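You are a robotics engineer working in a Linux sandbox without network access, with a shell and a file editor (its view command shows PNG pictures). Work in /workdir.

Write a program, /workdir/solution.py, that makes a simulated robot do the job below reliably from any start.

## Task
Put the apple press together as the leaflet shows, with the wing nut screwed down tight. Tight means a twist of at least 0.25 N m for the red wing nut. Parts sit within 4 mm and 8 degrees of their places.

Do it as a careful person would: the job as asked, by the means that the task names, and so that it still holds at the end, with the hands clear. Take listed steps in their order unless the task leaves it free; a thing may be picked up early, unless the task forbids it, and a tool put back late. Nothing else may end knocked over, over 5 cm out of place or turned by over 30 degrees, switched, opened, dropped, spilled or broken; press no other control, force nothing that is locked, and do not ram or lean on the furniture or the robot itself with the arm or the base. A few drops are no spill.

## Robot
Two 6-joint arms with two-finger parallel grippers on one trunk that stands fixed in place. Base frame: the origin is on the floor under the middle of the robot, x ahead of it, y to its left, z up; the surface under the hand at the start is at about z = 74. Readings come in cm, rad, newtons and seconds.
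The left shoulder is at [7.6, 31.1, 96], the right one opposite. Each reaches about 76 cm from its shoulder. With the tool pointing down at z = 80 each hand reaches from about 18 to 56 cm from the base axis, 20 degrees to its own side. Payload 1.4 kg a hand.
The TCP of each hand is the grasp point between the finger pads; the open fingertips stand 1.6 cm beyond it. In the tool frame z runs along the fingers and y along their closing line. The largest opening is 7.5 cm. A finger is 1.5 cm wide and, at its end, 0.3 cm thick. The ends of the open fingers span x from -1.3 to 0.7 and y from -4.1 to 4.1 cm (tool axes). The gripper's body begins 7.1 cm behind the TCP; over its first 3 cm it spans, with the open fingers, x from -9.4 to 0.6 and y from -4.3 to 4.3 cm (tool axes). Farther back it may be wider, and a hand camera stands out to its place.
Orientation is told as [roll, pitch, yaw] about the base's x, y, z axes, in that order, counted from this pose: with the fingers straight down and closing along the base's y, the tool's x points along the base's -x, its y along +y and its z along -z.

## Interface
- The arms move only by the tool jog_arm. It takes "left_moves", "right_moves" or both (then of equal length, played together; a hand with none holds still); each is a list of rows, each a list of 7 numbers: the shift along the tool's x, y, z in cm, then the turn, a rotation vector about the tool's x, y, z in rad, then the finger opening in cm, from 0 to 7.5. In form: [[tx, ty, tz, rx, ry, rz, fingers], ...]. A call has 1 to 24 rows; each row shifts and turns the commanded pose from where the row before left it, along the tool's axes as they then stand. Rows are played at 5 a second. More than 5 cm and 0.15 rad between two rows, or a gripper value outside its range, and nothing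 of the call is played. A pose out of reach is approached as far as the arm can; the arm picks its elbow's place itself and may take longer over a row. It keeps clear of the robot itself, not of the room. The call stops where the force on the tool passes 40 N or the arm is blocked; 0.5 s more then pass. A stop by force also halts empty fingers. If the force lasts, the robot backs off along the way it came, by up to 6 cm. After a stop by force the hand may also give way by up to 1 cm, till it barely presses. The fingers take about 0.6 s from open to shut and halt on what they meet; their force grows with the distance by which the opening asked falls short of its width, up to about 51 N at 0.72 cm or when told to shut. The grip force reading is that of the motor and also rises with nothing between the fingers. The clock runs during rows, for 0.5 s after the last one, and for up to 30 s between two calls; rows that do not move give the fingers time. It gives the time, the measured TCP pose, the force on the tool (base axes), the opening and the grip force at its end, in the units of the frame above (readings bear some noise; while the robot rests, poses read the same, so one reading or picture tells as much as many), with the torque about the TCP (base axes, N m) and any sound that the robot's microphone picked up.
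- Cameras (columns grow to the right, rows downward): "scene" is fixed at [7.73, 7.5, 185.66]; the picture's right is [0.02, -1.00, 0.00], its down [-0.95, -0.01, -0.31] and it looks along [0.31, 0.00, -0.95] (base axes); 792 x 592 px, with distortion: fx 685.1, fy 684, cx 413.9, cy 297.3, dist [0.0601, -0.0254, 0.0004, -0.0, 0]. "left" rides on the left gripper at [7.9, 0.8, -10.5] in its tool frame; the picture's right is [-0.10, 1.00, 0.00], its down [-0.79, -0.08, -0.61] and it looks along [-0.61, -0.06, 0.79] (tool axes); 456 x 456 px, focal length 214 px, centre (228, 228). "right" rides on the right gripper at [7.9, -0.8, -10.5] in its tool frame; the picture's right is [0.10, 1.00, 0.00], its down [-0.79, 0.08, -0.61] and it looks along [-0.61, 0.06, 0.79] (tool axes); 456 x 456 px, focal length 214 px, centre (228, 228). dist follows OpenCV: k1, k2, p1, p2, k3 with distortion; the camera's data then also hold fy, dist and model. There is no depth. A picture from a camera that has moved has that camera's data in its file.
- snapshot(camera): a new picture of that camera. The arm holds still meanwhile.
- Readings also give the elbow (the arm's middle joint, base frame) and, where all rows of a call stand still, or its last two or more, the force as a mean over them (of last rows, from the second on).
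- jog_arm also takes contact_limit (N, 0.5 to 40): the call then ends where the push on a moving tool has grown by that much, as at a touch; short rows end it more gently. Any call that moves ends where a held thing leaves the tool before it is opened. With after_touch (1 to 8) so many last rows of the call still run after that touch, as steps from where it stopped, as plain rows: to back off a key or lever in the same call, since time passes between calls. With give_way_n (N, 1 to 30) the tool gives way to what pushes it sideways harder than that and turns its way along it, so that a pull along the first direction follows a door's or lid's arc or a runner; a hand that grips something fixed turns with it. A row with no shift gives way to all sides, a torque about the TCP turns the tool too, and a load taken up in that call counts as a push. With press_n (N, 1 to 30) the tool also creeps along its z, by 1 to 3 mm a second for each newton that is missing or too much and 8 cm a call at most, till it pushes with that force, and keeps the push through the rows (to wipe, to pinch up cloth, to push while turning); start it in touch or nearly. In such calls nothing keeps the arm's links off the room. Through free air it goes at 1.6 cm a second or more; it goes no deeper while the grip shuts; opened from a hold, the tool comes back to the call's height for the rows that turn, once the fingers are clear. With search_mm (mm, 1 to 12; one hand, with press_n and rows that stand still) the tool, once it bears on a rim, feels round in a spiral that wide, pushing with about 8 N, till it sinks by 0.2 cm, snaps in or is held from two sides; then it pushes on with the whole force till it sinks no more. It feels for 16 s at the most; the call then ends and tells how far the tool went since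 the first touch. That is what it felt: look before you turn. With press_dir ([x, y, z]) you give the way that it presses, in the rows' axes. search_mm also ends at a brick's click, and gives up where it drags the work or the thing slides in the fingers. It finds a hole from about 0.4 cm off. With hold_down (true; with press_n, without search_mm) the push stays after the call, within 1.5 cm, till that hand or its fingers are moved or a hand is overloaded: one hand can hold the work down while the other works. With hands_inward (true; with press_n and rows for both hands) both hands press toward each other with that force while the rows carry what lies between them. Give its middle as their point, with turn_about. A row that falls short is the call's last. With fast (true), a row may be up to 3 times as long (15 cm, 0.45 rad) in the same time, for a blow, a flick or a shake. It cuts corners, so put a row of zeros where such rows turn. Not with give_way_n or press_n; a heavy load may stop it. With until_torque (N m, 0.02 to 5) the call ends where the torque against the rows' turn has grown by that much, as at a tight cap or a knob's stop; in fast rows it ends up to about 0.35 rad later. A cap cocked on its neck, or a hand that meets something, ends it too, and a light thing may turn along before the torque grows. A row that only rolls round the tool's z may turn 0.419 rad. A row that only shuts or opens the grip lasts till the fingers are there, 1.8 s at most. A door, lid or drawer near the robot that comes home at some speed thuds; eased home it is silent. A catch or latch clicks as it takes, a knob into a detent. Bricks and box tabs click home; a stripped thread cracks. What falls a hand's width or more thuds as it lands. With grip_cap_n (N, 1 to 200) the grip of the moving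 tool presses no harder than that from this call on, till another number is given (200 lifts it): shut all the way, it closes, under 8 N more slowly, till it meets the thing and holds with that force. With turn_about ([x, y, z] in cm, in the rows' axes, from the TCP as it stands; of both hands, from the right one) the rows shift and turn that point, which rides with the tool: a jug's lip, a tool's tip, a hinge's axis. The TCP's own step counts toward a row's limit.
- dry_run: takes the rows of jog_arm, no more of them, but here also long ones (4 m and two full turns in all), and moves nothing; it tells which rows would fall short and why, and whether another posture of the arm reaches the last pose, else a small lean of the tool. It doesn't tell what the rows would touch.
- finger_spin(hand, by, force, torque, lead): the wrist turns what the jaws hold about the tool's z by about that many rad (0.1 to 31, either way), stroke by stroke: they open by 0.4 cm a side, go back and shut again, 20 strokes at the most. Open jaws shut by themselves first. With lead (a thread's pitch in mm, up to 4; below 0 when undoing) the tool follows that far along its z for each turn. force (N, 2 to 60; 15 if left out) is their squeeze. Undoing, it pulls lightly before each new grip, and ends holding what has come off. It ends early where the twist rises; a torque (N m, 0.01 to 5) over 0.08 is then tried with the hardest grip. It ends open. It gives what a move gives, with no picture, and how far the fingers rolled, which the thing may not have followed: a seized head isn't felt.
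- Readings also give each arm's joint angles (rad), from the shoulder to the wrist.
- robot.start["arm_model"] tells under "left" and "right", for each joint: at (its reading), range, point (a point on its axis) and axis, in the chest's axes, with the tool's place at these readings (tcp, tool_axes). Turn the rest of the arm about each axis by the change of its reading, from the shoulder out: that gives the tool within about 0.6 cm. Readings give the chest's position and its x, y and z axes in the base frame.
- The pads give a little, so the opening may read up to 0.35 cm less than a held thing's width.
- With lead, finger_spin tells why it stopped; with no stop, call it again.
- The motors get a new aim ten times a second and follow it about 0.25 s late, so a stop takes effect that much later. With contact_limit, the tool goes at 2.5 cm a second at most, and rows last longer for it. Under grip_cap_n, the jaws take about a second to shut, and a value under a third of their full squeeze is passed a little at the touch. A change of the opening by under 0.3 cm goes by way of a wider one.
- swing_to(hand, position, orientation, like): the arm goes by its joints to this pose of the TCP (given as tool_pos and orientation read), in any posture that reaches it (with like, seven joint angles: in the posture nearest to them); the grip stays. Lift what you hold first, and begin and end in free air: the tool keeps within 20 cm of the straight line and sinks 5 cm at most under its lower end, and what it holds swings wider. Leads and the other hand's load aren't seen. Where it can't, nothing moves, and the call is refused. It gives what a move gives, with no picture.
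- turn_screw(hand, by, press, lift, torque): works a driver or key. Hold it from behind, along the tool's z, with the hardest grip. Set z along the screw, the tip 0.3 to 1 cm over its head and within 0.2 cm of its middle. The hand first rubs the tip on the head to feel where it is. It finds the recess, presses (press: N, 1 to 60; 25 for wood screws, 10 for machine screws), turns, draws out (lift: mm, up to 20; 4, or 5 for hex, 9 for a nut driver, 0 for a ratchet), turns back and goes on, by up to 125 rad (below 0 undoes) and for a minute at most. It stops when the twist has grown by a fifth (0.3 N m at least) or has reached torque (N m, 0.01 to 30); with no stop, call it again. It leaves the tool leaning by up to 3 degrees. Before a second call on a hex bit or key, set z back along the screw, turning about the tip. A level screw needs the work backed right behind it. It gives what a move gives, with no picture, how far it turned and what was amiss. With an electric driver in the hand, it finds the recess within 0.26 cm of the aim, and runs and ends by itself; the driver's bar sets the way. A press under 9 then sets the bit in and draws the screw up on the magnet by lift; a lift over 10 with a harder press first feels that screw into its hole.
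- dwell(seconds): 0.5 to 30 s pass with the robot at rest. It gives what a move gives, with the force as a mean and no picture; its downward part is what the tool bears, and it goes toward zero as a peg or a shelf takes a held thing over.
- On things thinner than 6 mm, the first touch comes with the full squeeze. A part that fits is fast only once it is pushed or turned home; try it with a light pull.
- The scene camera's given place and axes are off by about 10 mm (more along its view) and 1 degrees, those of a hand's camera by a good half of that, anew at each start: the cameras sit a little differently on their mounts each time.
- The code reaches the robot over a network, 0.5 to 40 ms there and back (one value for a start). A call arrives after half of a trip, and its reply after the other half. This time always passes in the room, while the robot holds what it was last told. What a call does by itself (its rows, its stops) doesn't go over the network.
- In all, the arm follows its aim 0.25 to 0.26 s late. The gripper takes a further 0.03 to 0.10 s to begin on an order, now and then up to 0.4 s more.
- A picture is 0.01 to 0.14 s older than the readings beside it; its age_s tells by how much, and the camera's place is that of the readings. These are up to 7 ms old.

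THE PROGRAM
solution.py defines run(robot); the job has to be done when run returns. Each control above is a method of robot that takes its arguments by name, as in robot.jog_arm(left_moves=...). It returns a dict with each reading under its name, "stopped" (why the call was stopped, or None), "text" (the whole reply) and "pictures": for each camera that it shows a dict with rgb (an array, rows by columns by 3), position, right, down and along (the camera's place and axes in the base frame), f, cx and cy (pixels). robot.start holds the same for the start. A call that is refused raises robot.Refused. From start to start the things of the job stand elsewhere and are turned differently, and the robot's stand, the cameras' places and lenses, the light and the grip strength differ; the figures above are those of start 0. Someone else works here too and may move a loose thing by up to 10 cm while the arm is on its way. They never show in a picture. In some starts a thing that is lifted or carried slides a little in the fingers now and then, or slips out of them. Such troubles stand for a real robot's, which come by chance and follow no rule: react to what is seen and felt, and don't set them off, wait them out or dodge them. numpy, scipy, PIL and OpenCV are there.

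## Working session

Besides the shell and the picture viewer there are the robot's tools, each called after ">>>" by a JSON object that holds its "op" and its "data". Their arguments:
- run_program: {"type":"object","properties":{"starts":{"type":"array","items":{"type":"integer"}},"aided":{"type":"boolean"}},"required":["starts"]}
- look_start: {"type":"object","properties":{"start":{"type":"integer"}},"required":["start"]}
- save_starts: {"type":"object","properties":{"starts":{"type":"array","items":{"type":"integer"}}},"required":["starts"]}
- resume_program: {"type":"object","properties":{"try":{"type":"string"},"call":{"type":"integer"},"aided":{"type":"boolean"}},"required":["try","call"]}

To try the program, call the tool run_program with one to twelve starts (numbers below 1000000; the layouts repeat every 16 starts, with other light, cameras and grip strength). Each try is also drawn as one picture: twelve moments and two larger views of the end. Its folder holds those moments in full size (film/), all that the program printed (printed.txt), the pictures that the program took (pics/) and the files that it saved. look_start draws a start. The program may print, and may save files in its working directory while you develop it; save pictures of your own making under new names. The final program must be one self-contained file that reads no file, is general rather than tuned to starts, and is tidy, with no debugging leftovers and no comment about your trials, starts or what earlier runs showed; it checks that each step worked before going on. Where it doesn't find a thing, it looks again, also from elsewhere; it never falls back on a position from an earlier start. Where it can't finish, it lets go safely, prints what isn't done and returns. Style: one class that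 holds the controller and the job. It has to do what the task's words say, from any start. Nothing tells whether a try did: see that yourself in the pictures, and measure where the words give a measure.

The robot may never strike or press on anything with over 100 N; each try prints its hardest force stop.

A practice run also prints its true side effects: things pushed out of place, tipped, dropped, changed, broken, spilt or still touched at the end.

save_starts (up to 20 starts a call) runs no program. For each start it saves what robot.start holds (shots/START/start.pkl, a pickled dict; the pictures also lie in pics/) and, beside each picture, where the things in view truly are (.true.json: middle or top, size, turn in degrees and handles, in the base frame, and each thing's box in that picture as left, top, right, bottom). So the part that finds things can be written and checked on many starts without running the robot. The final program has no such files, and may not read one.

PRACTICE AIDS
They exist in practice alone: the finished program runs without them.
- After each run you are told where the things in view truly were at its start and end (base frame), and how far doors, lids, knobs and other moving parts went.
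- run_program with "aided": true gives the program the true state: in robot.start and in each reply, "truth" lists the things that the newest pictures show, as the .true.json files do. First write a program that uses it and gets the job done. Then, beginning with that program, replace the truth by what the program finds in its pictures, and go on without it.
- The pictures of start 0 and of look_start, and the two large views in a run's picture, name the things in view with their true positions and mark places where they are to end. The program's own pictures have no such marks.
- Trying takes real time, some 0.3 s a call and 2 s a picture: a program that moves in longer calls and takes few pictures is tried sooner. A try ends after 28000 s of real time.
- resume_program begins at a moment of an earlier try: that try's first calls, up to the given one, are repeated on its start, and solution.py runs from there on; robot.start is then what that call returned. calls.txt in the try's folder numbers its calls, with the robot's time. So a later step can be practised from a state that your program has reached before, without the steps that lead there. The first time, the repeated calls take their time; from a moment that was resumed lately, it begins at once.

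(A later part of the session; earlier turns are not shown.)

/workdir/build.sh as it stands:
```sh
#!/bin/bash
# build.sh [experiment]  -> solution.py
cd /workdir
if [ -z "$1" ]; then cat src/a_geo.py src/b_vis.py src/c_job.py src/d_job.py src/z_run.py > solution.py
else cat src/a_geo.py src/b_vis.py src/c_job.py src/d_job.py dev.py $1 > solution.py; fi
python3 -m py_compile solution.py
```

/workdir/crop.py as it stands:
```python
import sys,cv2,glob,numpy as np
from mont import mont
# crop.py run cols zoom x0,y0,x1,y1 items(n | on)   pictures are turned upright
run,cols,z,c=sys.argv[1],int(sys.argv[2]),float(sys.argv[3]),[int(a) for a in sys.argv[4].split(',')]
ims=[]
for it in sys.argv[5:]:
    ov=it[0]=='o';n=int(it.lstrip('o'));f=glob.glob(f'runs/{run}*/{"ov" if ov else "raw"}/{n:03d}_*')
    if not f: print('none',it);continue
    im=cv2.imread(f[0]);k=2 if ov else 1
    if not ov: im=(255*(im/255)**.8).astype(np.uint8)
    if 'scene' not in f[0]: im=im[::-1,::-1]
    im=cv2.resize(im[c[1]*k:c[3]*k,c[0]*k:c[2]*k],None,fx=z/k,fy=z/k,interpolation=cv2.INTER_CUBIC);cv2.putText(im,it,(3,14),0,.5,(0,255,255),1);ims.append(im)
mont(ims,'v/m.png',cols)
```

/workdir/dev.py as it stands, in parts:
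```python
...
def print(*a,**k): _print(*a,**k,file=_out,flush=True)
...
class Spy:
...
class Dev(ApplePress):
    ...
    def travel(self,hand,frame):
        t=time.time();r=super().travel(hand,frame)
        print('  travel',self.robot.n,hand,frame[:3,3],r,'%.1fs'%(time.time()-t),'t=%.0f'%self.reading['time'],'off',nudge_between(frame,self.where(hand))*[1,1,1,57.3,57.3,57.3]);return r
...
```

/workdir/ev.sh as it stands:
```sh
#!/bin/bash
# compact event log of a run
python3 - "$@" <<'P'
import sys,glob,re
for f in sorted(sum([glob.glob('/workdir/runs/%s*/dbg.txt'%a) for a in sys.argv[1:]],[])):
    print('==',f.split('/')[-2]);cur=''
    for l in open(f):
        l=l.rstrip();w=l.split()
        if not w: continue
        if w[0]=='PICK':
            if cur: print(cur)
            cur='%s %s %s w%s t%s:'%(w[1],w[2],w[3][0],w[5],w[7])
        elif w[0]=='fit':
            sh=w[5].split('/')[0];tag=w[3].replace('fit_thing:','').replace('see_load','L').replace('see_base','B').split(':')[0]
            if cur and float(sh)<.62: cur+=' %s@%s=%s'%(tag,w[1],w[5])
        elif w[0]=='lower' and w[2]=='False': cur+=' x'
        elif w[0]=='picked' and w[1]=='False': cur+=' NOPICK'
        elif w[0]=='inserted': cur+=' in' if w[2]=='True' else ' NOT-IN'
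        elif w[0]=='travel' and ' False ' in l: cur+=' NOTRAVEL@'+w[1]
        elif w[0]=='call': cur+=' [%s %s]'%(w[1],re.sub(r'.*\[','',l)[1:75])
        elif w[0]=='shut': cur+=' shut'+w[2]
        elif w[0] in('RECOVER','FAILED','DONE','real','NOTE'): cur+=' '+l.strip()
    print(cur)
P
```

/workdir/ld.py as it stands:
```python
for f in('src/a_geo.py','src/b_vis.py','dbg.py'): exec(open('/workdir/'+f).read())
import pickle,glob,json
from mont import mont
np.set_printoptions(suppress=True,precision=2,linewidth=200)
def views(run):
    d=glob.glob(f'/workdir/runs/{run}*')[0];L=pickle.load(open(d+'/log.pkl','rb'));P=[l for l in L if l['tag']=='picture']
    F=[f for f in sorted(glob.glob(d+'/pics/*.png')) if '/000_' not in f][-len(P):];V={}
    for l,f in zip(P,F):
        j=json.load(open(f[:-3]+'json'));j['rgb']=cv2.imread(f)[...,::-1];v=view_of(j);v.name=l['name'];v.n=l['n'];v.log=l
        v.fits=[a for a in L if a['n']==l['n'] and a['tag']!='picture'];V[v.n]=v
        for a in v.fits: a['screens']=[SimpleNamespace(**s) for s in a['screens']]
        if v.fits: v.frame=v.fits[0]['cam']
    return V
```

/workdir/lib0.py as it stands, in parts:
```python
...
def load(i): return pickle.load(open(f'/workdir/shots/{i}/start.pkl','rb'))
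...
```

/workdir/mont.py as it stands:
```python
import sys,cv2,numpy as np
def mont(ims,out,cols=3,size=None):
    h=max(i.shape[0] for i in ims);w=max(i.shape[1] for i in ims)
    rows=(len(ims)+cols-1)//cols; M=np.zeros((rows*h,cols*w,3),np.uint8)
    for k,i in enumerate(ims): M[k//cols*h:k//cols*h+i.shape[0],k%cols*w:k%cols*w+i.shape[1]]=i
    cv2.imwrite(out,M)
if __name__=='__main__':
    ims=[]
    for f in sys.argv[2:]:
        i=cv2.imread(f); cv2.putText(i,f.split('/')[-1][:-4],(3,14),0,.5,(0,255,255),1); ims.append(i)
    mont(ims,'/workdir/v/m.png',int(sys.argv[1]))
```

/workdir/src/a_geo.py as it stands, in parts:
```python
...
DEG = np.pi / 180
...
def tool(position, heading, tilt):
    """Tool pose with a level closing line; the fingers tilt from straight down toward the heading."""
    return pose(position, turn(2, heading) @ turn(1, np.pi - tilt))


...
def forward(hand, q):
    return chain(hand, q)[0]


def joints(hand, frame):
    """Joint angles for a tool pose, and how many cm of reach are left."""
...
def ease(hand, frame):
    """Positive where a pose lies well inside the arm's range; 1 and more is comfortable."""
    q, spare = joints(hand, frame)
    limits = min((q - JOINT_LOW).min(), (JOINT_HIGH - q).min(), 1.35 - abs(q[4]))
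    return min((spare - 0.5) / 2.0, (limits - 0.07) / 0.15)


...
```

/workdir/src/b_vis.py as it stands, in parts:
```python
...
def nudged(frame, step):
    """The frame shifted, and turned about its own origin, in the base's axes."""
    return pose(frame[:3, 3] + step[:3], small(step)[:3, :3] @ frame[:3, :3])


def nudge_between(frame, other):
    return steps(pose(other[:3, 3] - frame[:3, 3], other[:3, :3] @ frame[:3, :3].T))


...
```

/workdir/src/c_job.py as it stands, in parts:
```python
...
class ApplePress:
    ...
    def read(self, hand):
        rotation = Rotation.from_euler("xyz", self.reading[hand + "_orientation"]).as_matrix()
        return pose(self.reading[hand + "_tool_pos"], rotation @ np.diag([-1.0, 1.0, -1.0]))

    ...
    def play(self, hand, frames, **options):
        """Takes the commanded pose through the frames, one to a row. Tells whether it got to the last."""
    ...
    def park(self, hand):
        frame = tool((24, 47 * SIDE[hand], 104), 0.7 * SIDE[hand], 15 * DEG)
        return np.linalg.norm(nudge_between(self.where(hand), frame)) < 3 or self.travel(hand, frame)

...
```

```bash
cd /workdir; sed -n '/^PICK 378/,$p' runs/018_start3/dbg.txt | grep -v "see_load" | cut -c1-120 | head -42;  sed -n '/^PICK 61/,/^PICK 107/p;/^PICK 265/,/^PICK 317/p' runs/018_start4/dbg.txt | grep -v "see_load" | cut -c1-120; python3 crop.py 018_start3 4 2 120,150,340,370 o388 o419 o457; cp v/m.png v/m2.png
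```

```text
PICK 378 spacer right w 5.2 tilt 25 [29.9  -9.22 74.  ]
  travel 380 right [29.65 -9.37 80.53] True 3.2s t=628 off [-0.14  0.01  0.01  0.27  0.    0.11]
   fit 381 right fit_thing:spacer share 0.81/119 [-0.02 -0.04  0.08 -0.16  0.   -0.01] sd [0.2 0.2 0.3 0.2 0.2 1.2]
  picked True 5.1
  travel 387 right [49.34 -3.31 95.97] True 5.7s t=640 off [-0.11 -0.19  0.06 -0.11 -0.37 -0.33]
   fit 388 right see_base share 0.66/123 [ 0.07 -0.18 -0.04  0.04  0.05 -0.04] sd [0.1 0.1 0.3 0.2 0.2 0.2]
   lower 96.0 True [-0.54  0.43 99.87  0.15 -0.18  0.28] [3.1, 1.7, 7.1]
   lower 85.5 False [-0.5   1.22 98.4   0.37 -0.52  0.28] [0.7, 0.9, 12.6]
   fit 395 right see_base share 0.69/117 [ 0.06 -0.16 -0.06  0.09  0.06 -0.02] sd [0.1 0.1 0.3 0.2 0.2 0.2]
   lower 96.0 True [ 0.29  0.35 99.5   0.27 -0.39  0.02] [3.1, 1.0, 7.3]
   lower 85.5 False [ 0.83  0.73 98.21  0.45 -0.48  0.07] [0.4, 0.2, 12.9]
   fit 403 right see_base share 0.72/117 [-0.04  0.01 -0.07  0.    0.04  0.02] sd [0.1 0.1 0.3 0.2 0.2 0.2]
   lower 96.0 True [-0.26 -0.46 99.42  0.04 -0.13  0.05] [1.8, 1.4, 9.0]
   lower 85.5 False [-0.16  0.17 98.26  0.32 -0.57  0.1 ] [-5.0, -3.8, 9.9]
   fit 411 right see_base share 0.70/114 [-0.03  0.01 -0.06 -0.02 -0.01  0.01] sd [0.1 0.1 0.3 0.2 0.2 0.2]
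   lower 96.0 True [-0.06  0.65 99.58  0.02 -0.03 -0.06] [2.5, 0.7, 7.5]
   lower 85.5 False [ 0.39  1.14 98.1   0.24 -0.37 -0.  ] [-5.2, -4.4, 9.6]
   fit 419 right see_base share 0.70/118 [-0.06 -0.01 -0.1  -0.    0.    0.04] sd [0.1 0.1 0.3 0.2 0.2 0.2]
   lower 96.0 True [  2.34   0.67 100.29   0.35  -0.55   0.08] [3.3, 2.8, 6.4]
   lower 85.5 False [ 1.84  1.2  99.14  0.62 -0.98  0.08] [1.9, 0.1, 12.8]
   fit 426 right see_base share 0.74/124 [-0.09 -0.01 -0.06 -0.01  0.05  0.07] sd [0.1 0.1 0.3 0.2 0.2 0.2]
   lower 96.0 True [-3.88 -2.1  99.15 -0.32  0.42  0.05] [0.4, 0.1, 11.1]
   lower 85.5 False [-2.69 -1.29 96.57 -0.05 -0.02  0.05] [-3.1, -4.3, 20.7]
   fit 434 right see_base share 0.69/118 [ 0.03 -0.1  -0.18  0.01  0.   -0.04] sd [0.1 0.1 0.3 0.2 0.2 0.2]
   lower 96.0 True [  1.61   1.38 100.48   0.46  -0.62  -0.1 ] [0.4, 0.7, 11.1]
   lower 85.5 False [ 2.75  2.56 98.04  1.06 -0.99 -0.  ] [-3.9, -1.7, 19.6]
   fit 442 right see_base share 0.61/109 [ 0.08 -0.28 -0.12 -0.03 -0.03 -0.08] sd [0.1 0.1 0.3 0.2 0.2 0.2]
   lower 96.0 True [  2.31   1.5  100.12  -0.01  -0.74  -0.18] [1.3, 1.9, 8.5]
   lower 85.5 False [ 2.78  1.07 98.88  0.36 -1.31 -0.3 ] [-0.3, 0.6, 15.2]
   fit 449 right see_base share 0.61/108 [ 0.   -0.25 -0.09  0.    0.03 -0.06] sd [0.1 0.1 0.3 0.2 0.2 0.2]
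   lower 96.0 True [-2.65 -0.4  99.44 -0.16  0.47  0.13] [2.5, 2.0, 9.8]
   lower 85.5 False [-1.9   0.12 97.3   0.33 -0.3   0.13] [-3.0, -2.0, 18.3]
   fit 457 right see_base share 0.70/135 [-0.03 -0.14 -0.14  0.03  0.08 -0.  ] sd [0.1 0.1 0.2 0.2 0.2 0.2]
   lower 96.0 True [-6.04 -3.62 99.26 -0.76  1.24  0.12] [-2.7, -1.6, 15.0]
   call 463 jog_arm None ['heard: thud']
   lower 85.5 True [ 0.33 -1.28 75.99 -0.75  0.57 -0.01] [3.0, 2.5, 0.7]
  inserted 464 True
   lower 28.2 True [ 0.15 -1.68 29.98 -0.81  0.67 -0.06] [-0.4, 0.5, 1.0]
   fit 472 right see_base share 0.74/104 [ 0.08 -0.1   0.09 -0.02 -0.11 -0.04] sd [0.1 0.1 0.2 0.1 0.1 0.2]
   fit 472 right fit_thing:spacer share 0.74/73 [-0.2  -0.19  0.28 -0.05 -0.05 -0.16] sd [0.5 0.4 0.5 0.4 0.4 0.6]
  check spacer [([49.6, -3.5, 84.0], 87.0, 0)]
KEPT spacer call 472
PICK 61 stave right w 1.2 tilt 65 [43.63 15.97 79.73]
  travel 63 left [ 24.  47. 104.] True 6.8s t=132 off [ 0.07 -0.   -0.22 -0.15 -0.59 -0.35]
  travel 66 right [43.19 15.98 87.64] True 7.4s t=143 off [-0.06 -0.09  0.26  0.2   0.34  0.28]
   fit 67 right fit_thing:rack share 0.63/294 [ 0.46 -0.16  0.52  0.04 -0.25 -0.18] sd [0.2 0.1 0.1 0.1 0.1 0.1]
  picked True 1.11
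  travel 74 right [53.84 -2.23 90.16] True 12.0s t=159 off [-0.19 -0.04  0.13 -0.35  0.31 -0.35]
   fit 75 right see_base share 0.80/265 [ 0.04  0.05  0.03  0.06 -0.08  0.03] sd [0.1 0.1 0.1 0.1 0.  0.1]
   lower 17.5 True [-0.62 -0.02 17.36 -0.08  0.22  0.21] [0.8, -0.7, 0.2]
   lower 7.0 False [-0.56  2.27 14.11  1.16  0.33  0.32] [-2.5, -4.2, 10.1]
   fit 85 right see_base share 0.80/310 [ 0.05  0.01  0.13  0.06 -0.26 -0.07] sd [0.1 0.1 0.1 0.1 0.  0.1]
   lower 17.5 True [ 0.77 -0.72 19.57 -0.23 -0.36 -0.1 ] [0.7, -0.7, 1.0]
   lower 7.0 False [ 2.47  1.77 14.77  0.63 -1.12  0.13] [-0.2, -0.1, 4.0]
   fit 94 right see_base share 0.80/299 [-0.08  0.12  0.05  0.1  -0.04  0.1 ] sd [0.1 0.1 0.1 0.1 0.  0.1]
   lower 17.5 True [-0.33 -0.34 18.81  0.1   0.07 -0.03] [-0.2, -0.6, 1.3]
   lower 7.0 True [-0.01 -0.8   6.96  0.03  0.27 -0.07] [-0.7, 0.1, 1.1]
  inserted 102 True
   lower -4.0 True [-0.92  0.55 -0.57  0.58  0.11  0.39] [-1.6, -2.3, 4.2]
   fit 107 right see_base share 0.79/269 [-0.07  0.18  0.1   0.07 -0.04  0.18] sd [0.1 0.1 0.1 0.1 0.  0.1]
   fit 107 right fit_thing:stave share 0.78/69 [ 0.06  0.25 -0.02 -0.21 -0.21  0.28] sd [0.4 1.8 0.3 0.5 0.2 0.4]
  check stave [([54.0, -1.7, 83.0], -18.0, 0)]
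PICK 107 stave right w 1.2 tilt 65 [50.03 15.42 80.19]
PICK 265 stave left w 1.2 tilt 70 [44.23 24.37 79.68]
  travel 268 left [43.73 24.37 87.58] True 4.3s t=453 off [-0.    0.15 -0.29  0.04 -0.27 -0.25]
   fit 269 left fit_thing:rack share 0.71/165 [ 0.13  0.04  0.23 -0.11 -0.16  0.72] sd [0.3 0.1 0.1 0.  0.1 0.1]
  picked True 1.11
  travel 276 left [64.76 -1.4  90.27] True 10.5s t=467 off [ 0.1   0.2  -0.17 -0.04 -0.32  0.75]
   fit 277 left see_base share 0.79/155 [-0.13 -0.32 -0.18 -0.03 -0.06 -0.09] sd [0.  0.2 0.1 0.1 0.1 0.2]
   lower 17.5 True [ 0.06 -1.65 19.03 -0.19 -0.14 -0.23] [-9.3, 2.4, 0.7]
   lower 7.0 False [ 2.83 -3.66 13.72 -0.91 -1.44 -0.61] [5.8, -1.8, 3.9]
   fit 287 left see_base share 0.80/189 [-0.01 -0.07 -0.01 -0.14 -0.31 -0.03] sd [0.1 0.2 0.1 0.1 0.1 0.1]
   lower 17.5 False [ 0.36  0.28 23.41  0.09 -0.17  0.14] [-0.7, -0.4, 2.0]
   fit 293 left see_base share 0.79/162 [ 0.04  0.08 -0.15 -0.14 -0.09  0.1 ] sd [0.  0.2 0.1 0.1 0.1 0.2]
   lower 17.5 True [-0.05  0.07 16.57 -0.11  0.   -0.12] [-4.8, 1.0, -0.2]
   lower 7.0 False [ 2.44 -1.79 12.97 -0.48 -0.4  -0.27] [-10.7, 3.9, 3.0]
   fit 303 left see_base share 0.81/185 [-0.02 -0.1  -0.03 -0.12 -0.26  0.  ] sd [0.1 0.2 0.1 0.1 0.1 0.1]
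   lower 17.5 True [ 1.96  0.23 21.5  -0.26 -0.55  0.1 ] [-6.6, 2.5, 0.1]
   lower 7.0 True [ 2.21 -1.85 12.45 -0.5  -0.85 -0.44] [2.5, -0.6, 1.7]
  inserted 312 True
   lower -4.0 False [ 2.08 -4.34  9.87 -1.71 -1.26 -1.38] [-5.1, 2.7, 7.2]
   fit 317 left see_base share 0.82/145 [-0.11 -0.2   0.03 -0.06 -0.21 -0.08] sd [0.1 0.2 0.1 0.1 0.1 0.2]
   fit 317 left fit_thing:stave share 0.64/65 [-0.36 -0.55 -0.48 -0.1   0.1  -0.89] sd [0.5 2.1 0.4 0.6 0.3 0.4]
  check stave [([65.0, -5.4, 83.0], -18.0, 0)]
PICK 317 stave left w 1.2 tilt 45 [50.32 24.04 79.92]
```

View /workdir/v/m2.png

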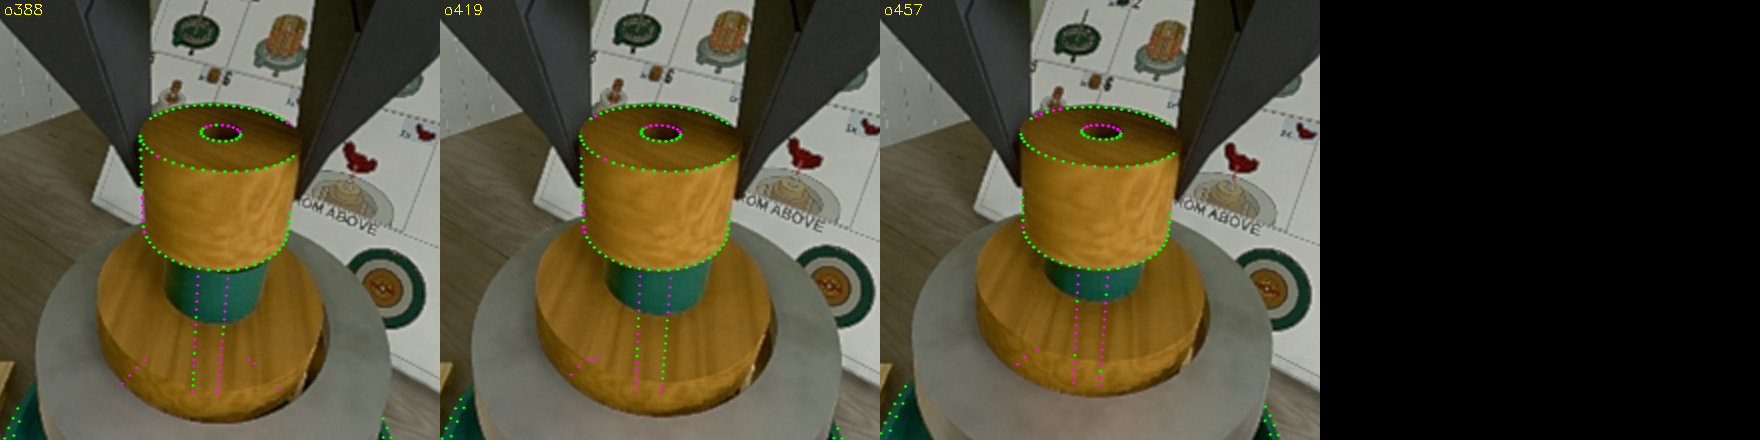

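```bash
cd /workdir
cat > x11.py <<'E'
def run(robot):
    j=Dev(Spy(robot));rs=np.random.default_rng(1);D=[]
    for hand,p,hd,t in(('right',(50,-8,100),20,45),('right',(62,-5,98),50,65),('left',(48,5,99),-30,30),('left',(36,25,98),10,20)):
        f=tool(p,hd*DEG,t*DEG);print(ease(hand,f),j.travel(hand,f));q0=joints(hand,j.aim[hand])[0];q=q0.copy();v=np.zeros(6)
        for k in range(60):
            v=.6*v+rs.standard_normal(6)*[.002,.002,.003,.004,.004,.004]-.15*(q-q0);q=q+v*(k%12!=11)
            n=(2,3,5)[k//20];a=j.aim[hand];b=forward(hand,q)
            j.play(hand,[nudged(a,nudge_between(a,b)*i/(n-1)) for i in range(1,n)]+[b])
            D.append((hand,p,q.copy(),joints(hand,j.read(hand))[0],j.reading[hand+'_joint angles'],j.reading[hand+'_force']))
        j.park(hand)
    pickle.dump(D,open('hy.pkl','wb'))
E
./build.sh x11.py
```

```text
(no output)
```

>>> {"op": "run_program", "data": {"starts": [4], "aided": true}}

```text
start 4: the program ran to its end; ended at 333 s after 255 calls; force stops 0; side effects: none; picture: runs/019_start4/film.png
truly, at the start (base frame, cm): beech stave middle [50.9, 32.3, 80.0], turned -93.0 degrees; beech stave middle [50.7, 28.1, 80.0], turned -93.0 degrees; beech stave middle [50.4, 23.9, 80.0], turned -93.0 degrees; beech stave middle [50.2, 19.7, 80.0], turned -93.0 degrees; beech stave middle [50.0, 15.6, 80.0], turned -93.0 degrees; beech stave middle [44.9, 32.7, 80.0], turned -93.0 degrees; beech stave middle [44.7, 28.5, 80.0], turned -93.0 degrees; beech stave middle [44.4, 24.3, 80.0], turned -93.0 degrees; beech stave middle [44.2, 20.1, 80.0], turned -93.0 degrees; beech stave middle [44.0, 15.9, 80.0], turned -93.0 degrees; steel hoop middle [64.7, 20.0, 74.9], turned -160.0 degrees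; round pressing plate middle [68.9, -27.3, 76.1], turned -180.0 degrees; spacer block middle [47.4, -30.4, 75.7], turned -110.0 degrees; spacer block middle [59.3, -18.1, 75.7], turned 12.0 degrees; brass thrust collar middle [48.7, -19.4, 74.6], turned -131.0 degrees; red wing nut middle [40.3, -5.2, 75.5], turned -161.0 degrees
truly, at the end (base frame, cm): beech stave middle [50.9, 32.3, 80.0], turned -93.0 degrees; beech stave middle [50.7, 28.1, 80.0], turned -93.0 degrees; beech stave middle [50.4, 23.9, 80.0], turned -93.0 degrees; beech stave middle [50.2, 19.7, 80.0], turned -93.0 degrees; beech stave middle [50.0, 15.6, 80.0], turned -93.0 degrees; beech stave middle [44.9, 32.7, 80.0], turned -93.0 degrees; beech stave middle [44.7, 28.5, 80.0], turned -93.0 degrees; beech stave middle [44.4, 24.3, 80.0], turned -93.0 degrees; beech stave middle [44.2, 20.1, 80.0], turned -93.0 degrees; beech stave middle [44.0, 15.9, 80.0], turned -93.0 degrees; steel hoop middle [64.7, 20.0, 74.9], turned -160.0 degrees; round pressing plate middle [68.9, -27.3, 76.1], turned -180.0 degrees; spacer block middle [47.4, -30.4, 75.7], turned -110.0 degrees; spacer block middle [59.3, -18.1, 75.7], turned 12.0 degrees; brass thrust collar middle [48.7, -19.4, 74.6], turned -131.0 degrees; red wing nut middle [40.3, -5.2, 75.5], turned -161.0 degrees
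```

```bash
cd /workdir; cat > plot.py <<'E'
import numpy as np,cv2
def panel(series,w=440,h=170,title=''):
    im=np.full((h,w,3),255,np.uint8);a=np.concatenate([np.asarray(s) for s in series]);lo,hi=a.min(),a.max()+1e-9
    for s,c in zip(series,[(200,0,0),(0,0,220),(0,150,0),(0,0,0)]):
        P=np.c_[np.linspace(4,w-4,len(s)),h-6-(np.asarray(s)-lo)/(hi-lo)*(h-22)].astype(np.int32);cv2.polylines(im,[P],False,c,1,cv2.LINE_AA)
    cv2.putText(im,'%s %.1f..%.1f'%(title,lo,hi),(3,12),0,.4,(0,0,0),1);cv2.rectangle(im,(0,0),(w-1,h-1),(150,150,150));return im
E
python3 - <<'E'
import pickle,glob,numpy as np,cv2
from plot import panel
D=pickle.load(open(glob.glob('runs/019*/hy.pkl')[0],'rb'));rows=[]
for j in range(6):
    r=[]
    for b in range(4):
        d=D[60*b:60*b+60];c=np.array([x[2][j] for x in d]);q=np.array([x[3][j] for x in d])
        r.append(panel([(c-c[0])*1e3,(q-c[0])*1e3],title='j%d mrad'%j))
    rows.append(np.hstack(r))
cv2.imwrite('v/m.png',np.vstack(rows))
E
```

```text
(no output)
```

View /workdir/v/m.png

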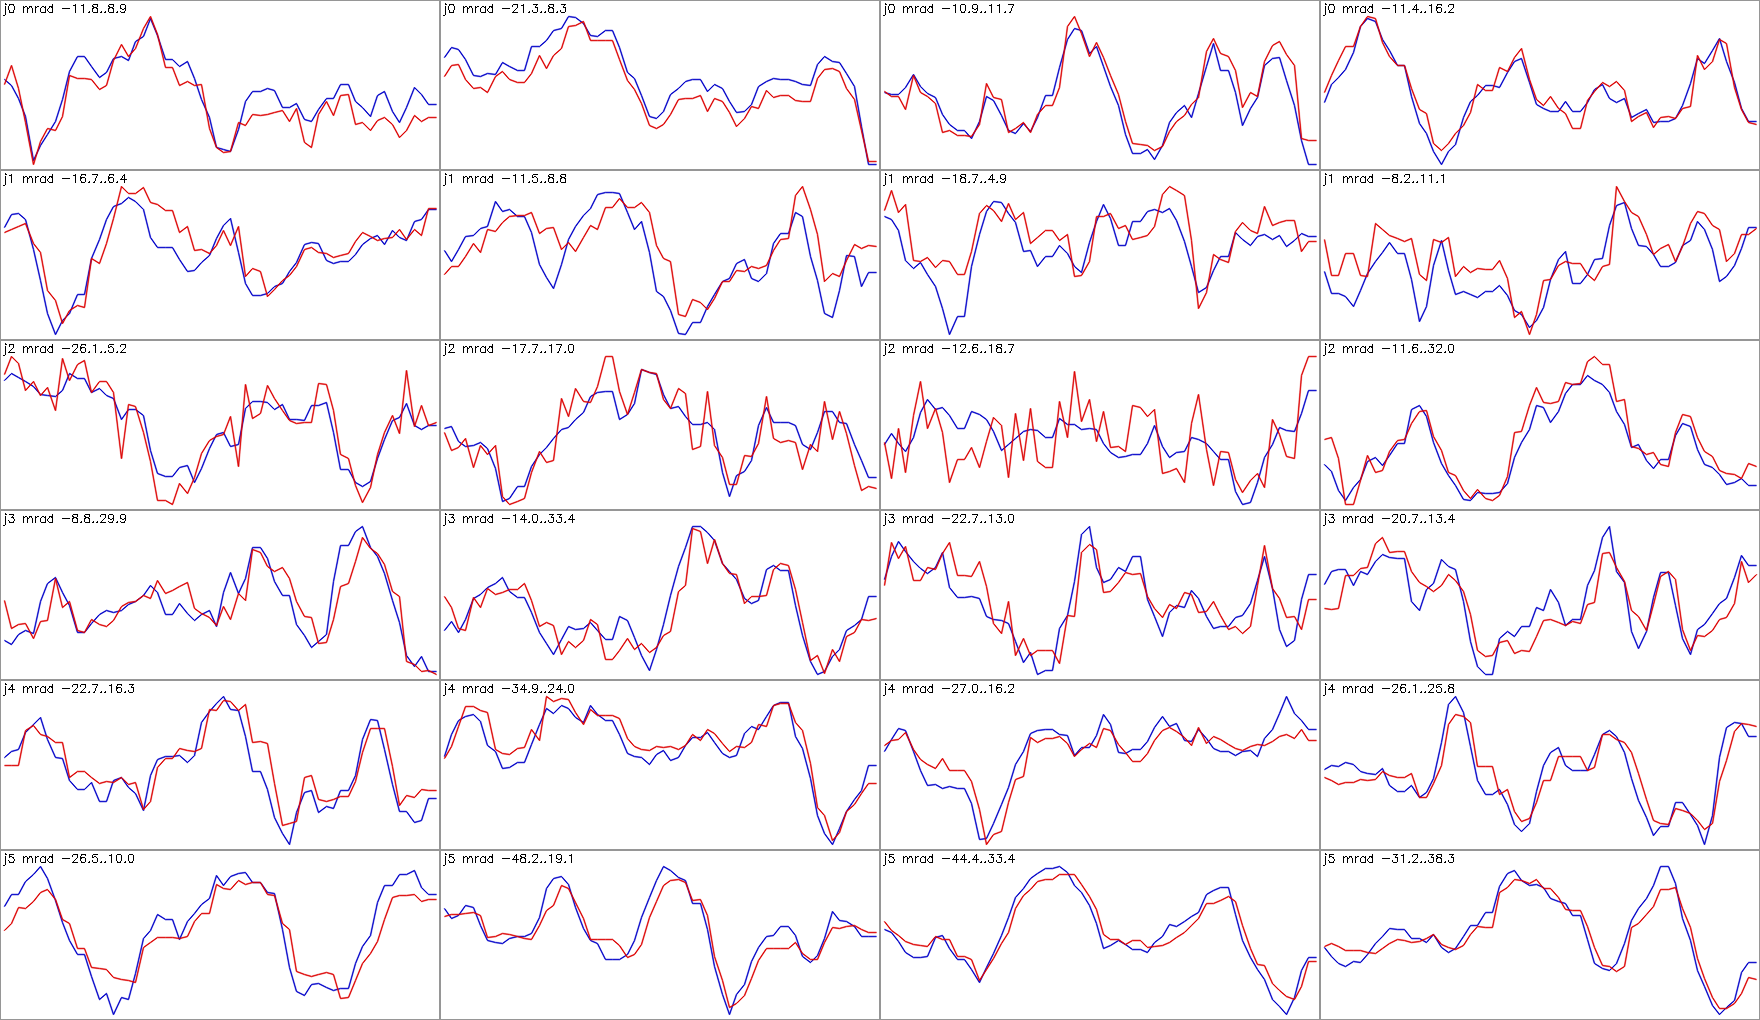

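```bash
cd /workdir; wc -l src/*.py dev.py; cat build.sh
```

```text
  312 src/a_geo.py
  376 src/b_vis.py
  351 src/c_job.py
  318 src/d_job.py
   94 dev.py
 1451 total
#!/bin/bash
# build.sh [experiment]  -> solution.py
cd /workdir
if [ -z "$1" ]; then cat src/a_geo.py src/b_vis.py src/c_job.py src/d_job.py src/z_run.py > solution.py
else cat src/a_geo.py src/b_vis.py src/c_job.py src/d_job.py dev.py $1 > solution.py; fi
python3 -m py_compile solution.py
```

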